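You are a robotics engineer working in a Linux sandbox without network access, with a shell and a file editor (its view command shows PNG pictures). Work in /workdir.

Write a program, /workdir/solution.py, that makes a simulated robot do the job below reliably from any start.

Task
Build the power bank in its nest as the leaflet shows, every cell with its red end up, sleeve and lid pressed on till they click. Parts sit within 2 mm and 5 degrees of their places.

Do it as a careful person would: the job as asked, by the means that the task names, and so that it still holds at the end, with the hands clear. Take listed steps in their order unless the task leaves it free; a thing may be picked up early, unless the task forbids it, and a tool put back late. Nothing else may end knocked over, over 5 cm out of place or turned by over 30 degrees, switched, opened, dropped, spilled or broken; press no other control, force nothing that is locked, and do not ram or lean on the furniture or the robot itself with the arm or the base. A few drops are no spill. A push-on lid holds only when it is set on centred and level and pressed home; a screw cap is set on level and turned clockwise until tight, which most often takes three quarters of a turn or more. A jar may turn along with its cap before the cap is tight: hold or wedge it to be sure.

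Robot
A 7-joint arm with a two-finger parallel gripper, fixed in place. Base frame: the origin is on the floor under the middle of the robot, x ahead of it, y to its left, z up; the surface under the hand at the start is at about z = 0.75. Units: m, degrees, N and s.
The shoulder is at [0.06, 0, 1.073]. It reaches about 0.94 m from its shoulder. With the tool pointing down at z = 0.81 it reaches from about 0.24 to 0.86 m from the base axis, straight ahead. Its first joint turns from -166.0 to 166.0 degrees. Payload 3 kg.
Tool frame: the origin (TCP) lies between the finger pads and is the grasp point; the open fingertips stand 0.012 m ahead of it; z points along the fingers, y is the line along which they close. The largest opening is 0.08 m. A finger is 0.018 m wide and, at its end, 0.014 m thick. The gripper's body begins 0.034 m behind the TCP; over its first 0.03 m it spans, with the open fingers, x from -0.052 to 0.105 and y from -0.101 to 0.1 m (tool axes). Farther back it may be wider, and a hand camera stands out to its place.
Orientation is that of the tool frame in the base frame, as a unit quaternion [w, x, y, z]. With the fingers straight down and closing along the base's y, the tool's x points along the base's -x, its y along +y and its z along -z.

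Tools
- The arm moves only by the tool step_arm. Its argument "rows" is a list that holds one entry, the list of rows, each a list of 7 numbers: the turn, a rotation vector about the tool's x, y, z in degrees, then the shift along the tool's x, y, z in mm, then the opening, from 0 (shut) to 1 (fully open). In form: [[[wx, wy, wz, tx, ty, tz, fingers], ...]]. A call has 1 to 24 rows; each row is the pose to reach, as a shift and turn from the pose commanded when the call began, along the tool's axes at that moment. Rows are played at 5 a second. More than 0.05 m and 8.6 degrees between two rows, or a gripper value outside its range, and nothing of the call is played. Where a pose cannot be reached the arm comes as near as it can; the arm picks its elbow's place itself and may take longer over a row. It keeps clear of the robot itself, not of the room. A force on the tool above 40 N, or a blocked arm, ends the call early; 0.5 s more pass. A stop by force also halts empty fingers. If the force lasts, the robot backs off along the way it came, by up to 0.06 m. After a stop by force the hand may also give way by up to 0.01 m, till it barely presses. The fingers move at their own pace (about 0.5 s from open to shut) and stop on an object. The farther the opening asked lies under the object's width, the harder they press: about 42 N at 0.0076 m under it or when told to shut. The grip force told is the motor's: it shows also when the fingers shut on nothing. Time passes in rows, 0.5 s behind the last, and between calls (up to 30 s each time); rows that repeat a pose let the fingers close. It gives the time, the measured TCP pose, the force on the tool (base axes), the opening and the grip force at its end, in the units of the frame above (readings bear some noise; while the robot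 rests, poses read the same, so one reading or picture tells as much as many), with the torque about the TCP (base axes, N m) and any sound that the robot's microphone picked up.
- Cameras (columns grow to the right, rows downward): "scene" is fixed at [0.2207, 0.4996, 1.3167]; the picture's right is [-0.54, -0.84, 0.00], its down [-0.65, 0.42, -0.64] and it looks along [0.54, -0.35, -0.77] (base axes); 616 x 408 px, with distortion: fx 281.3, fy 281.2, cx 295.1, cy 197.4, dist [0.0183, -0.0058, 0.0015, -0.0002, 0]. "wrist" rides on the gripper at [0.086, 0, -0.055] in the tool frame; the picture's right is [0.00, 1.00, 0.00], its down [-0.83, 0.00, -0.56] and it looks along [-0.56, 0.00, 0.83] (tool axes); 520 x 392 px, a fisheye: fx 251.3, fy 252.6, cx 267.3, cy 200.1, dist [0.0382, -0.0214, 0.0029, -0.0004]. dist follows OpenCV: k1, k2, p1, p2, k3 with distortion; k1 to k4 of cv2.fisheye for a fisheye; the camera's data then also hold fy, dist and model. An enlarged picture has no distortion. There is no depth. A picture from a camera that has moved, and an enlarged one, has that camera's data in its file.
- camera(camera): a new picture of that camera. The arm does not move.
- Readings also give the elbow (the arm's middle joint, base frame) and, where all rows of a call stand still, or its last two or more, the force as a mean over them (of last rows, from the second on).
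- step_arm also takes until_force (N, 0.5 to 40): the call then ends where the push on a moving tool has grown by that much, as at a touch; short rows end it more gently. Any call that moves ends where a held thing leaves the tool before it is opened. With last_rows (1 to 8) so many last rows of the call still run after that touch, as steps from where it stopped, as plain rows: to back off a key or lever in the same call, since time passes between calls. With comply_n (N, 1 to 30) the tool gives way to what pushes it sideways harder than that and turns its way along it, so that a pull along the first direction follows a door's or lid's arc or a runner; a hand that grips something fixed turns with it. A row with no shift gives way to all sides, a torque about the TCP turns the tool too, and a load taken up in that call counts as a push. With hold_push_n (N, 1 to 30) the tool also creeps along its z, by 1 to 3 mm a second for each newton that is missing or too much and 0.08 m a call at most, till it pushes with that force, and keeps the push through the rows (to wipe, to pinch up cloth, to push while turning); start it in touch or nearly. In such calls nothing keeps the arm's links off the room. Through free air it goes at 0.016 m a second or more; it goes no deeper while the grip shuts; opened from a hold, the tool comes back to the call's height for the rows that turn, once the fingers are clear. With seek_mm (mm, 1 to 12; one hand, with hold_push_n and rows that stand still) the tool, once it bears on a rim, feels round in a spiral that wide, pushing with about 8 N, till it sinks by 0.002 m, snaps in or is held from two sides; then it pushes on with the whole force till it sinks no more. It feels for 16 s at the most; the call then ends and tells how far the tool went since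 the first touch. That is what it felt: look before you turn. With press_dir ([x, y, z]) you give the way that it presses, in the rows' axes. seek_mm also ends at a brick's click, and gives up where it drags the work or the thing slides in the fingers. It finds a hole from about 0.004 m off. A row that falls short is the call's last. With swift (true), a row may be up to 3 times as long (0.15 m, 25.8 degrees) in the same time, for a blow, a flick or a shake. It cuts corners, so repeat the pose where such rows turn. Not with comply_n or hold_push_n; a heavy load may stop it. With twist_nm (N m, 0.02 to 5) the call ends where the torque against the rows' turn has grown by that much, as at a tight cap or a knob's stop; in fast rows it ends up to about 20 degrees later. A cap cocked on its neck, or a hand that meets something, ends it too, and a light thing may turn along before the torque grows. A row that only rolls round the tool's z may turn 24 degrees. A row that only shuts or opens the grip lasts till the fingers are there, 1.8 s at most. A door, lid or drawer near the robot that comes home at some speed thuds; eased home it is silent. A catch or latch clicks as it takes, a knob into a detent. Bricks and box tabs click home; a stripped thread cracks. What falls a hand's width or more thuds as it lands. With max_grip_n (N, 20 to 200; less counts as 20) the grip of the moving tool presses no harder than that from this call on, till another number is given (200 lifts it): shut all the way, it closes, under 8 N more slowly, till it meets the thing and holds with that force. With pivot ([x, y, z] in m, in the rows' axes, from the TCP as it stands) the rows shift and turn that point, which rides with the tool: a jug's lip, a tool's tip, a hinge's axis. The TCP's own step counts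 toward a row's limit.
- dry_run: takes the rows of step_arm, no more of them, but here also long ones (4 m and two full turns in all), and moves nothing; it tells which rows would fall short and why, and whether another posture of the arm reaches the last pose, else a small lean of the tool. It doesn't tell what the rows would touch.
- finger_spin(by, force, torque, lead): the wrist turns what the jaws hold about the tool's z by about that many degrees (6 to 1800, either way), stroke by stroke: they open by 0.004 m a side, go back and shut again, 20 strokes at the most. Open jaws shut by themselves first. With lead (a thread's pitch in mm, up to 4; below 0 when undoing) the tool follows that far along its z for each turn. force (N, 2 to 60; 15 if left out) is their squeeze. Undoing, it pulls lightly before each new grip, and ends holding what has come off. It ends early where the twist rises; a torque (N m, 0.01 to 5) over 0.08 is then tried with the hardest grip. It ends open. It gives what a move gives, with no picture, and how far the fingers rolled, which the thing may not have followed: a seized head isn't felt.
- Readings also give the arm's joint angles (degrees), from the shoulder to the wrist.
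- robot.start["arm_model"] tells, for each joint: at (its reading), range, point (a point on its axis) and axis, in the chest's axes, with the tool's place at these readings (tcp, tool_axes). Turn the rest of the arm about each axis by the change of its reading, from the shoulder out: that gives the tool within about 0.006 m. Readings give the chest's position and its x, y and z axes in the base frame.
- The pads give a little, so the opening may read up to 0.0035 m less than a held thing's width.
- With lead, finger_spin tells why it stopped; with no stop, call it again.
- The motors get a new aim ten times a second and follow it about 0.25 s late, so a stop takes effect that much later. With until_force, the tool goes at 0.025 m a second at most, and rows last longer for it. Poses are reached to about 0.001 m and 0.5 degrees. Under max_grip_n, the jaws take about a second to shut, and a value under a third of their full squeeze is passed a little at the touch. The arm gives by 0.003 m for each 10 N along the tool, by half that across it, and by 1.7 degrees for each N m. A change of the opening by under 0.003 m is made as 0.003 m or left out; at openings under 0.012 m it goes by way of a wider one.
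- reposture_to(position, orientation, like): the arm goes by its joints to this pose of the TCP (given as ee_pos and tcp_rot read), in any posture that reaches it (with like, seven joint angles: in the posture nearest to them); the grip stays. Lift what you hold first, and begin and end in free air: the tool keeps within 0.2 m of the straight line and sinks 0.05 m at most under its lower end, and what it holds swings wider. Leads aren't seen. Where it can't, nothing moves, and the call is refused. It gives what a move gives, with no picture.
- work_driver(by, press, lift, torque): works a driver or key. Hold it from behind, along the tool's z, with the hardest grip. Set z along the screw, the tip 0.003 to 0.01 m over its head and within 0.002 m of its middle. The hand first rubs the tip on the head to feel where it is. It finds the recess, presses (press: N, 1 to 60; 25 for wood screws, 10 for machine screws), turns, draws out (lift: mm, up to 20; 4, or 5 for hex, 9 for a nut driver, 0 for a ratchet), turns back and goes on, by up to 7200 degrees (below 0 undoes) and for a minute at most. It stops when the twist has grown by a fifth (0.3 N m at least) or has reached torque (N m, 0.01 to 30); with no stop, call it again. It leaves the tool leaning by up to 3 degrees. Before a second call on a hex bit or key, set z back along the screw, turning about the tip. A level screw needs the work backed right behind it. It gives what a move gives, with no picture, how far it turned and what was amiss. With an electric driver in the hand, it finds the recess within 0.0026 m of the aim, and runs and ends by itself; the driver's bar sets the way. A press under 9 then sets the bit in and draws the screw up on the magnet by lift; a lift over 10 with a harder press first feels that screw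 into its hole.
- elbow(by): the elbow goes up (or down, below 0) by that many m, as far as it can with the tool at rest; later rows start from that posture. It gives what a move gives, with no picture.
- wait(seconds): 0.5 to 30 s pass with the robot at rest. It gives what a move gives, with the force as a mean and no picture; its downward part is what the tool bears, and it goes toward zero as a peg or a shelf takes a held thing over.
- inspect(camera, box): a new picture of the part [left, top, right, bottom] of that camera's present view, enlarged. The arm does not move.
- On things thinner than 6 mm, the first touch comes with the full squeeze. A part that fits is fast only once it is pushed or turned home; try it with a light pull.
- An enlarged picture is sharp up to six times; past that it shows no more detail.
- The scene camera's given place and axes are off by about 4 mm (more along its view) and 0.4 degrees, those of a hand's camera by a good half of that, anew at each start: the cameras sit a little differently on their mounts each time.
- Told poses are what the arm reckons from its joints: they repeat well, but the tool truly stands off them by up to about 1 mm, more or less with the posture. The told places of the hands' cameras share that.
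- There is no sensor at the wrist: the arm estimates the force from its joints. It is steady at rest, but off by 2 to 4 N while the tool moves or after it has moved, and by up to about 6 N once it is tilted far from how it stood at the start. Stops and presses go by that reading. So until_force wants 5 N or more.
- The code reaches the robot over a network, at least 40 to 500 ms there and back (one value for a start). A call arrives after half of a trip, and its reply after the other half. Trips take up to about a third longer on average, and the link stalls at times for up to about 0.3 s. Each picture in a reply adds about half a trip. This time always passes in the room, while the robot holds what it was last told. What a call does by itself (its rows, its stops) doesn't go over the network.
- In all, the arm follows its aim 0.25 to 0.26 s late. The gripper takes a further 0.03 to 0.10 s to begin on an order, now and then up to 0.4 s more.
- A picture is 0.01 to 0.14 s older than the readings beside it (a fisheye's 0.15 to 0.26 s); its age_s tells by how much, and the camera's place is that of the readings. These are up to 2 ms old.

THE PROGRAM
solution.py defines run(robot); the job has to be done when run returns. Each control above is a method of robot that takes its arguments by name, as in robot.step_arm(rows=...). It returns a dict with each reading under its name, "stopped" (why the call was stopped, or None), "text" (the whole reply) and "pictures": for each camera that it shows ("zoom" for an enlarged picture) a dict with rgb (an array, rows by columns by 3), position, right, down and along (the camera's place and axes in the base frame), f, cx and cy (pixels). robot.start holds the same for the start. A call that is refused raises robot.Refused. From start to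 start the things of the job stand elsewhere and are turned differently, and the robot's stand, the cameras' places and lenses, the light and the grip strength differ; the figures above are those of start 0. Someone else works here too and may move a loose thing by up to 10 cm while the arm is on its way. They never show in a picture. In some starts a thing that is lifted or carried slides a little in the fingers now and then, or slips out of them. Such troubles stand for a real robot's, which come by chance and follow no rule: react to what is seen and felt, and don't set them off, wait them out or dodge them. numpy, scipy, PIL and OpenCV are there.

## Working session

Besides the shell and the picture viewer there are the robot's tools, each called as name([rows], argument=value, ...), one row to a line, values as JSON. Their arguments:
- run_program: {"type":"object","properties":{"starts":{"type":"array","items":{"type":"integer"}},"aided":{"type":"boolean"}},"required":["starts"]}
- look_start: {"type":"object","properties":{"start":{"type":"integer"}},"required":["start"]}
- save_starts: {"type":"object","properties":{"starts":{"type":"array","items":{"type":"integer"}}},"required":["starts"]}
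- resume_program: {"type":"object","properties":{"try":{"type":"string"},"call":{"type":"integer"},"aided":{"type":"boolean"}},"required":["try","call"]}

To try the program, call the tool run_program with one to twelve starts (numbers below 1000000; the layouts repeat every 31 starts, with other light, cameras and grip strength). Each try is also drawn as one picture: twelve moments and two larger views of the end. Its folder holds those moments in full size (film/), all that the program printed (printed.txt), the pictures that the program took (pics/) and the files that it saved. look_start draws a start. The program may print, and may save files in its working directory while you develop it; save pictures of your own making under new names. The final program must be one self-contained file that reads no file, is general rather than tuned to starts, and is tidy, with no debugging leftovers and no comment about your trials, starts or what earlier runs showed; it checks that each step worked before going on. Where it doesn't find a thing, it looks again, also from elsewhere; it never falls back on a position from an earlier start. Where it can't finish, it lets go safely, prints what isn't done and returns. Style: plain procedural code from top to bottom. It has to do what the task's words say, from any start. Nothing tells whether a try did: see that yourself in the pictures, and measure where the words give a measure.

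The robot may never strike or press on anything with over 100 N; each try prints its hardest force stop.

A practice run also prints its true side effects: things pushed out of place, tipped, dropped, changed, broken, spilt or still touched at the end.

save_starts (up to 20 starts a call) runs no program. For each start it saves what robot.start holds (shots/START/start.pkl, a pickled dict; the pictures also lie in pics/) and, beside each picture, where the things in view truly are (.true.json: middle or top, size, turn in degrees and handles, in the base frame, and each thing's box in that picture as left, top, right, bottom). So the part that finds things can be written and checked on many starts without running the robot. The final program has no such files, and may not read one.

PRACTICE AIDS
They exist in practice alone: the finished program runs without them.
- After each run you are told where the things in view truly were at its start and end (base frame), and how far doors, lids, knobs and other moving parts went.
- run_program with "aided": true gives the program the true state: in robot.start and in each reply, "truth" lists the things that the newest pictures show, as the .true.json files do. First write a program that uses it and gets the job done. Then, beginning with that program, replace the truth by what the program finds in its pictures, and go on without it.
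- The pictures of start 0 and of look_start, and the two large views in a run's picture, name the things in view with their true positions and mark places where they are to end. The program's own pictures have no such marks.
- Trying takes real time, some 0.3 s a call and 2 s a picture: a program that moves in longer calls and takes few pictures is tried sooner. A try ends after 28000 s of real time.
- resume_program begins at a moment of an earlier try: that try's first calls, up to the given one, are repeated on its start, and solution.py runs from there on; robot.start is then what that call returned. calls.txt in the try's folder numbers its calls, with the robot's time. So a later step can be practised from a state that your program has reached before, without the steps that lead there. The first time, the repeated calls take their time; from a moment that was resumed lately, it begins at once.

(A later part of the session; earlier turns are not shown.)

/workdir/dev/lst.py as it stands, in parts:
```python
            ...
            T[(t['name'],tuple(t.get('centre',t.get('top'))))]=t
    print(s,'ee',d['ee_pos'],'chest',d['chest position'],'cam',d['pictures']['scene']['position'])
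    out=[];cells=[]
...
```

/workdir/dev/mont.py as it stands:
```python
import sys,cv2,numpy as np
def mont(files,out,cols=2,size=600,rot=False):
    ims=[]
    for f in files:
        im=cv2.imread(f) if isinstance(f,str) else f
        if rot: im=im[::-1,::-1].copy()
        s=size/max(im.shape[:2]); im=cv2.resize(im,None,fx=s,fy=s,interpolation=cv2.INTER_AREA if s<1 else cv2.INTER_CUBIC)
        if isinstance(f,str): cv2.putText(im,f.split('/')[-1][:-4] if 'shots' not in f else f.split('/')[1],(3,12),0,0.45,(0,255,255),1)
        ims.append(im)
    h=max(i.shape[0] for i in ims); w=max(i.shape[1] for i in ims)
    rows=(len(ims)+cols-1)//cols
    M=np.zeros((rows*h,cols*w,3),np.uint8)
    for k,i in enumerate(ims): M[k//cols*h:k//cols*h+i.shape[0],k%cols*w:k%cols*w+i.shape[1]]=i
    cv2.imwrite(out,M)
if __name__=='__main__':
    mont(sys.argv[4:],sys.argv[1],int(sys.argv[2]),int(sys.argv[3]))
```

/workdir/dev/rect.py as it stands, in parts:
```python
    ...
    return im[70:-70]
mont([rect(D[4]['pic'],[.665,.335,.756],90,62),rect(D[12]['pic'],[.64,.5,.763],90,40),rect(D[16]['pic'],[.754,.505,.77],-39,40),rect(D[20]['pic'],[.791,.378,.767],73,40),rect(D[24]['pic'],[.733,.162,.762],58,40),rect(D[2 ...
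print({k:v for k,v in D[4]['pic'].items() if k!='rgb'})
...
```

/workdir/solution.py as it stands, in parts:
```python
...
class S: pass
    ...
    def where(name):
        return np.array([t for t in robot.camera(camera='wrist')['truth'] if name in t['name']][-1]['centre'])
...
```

View /workdir/pics/a.png

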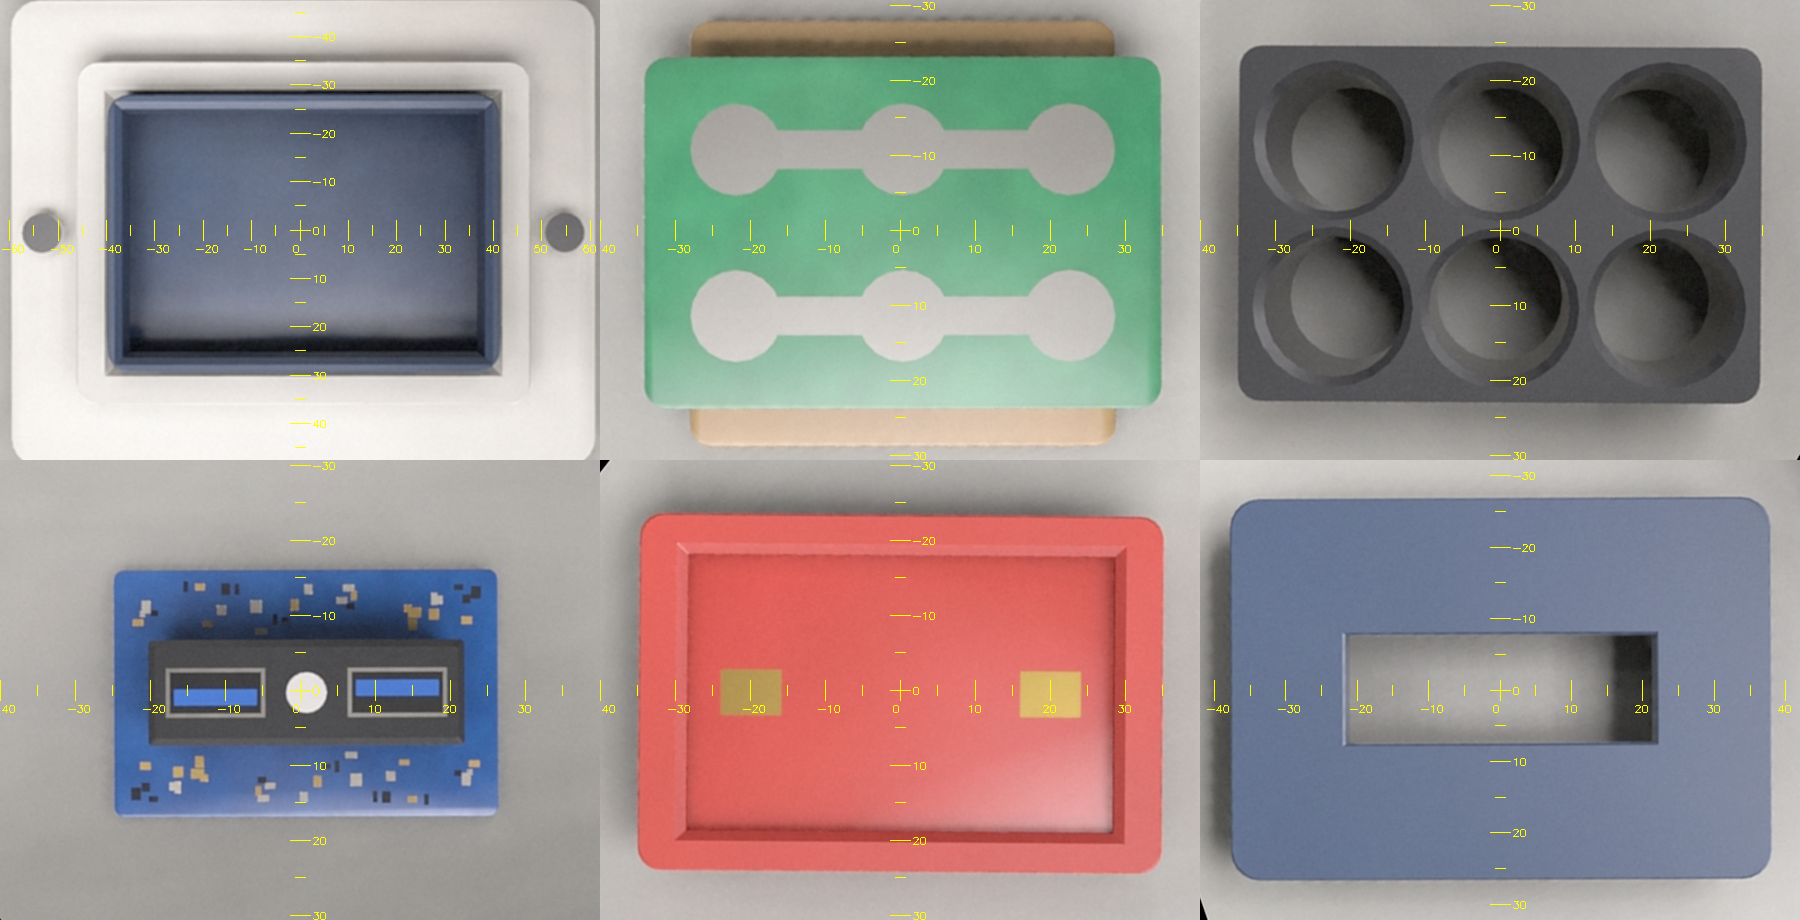

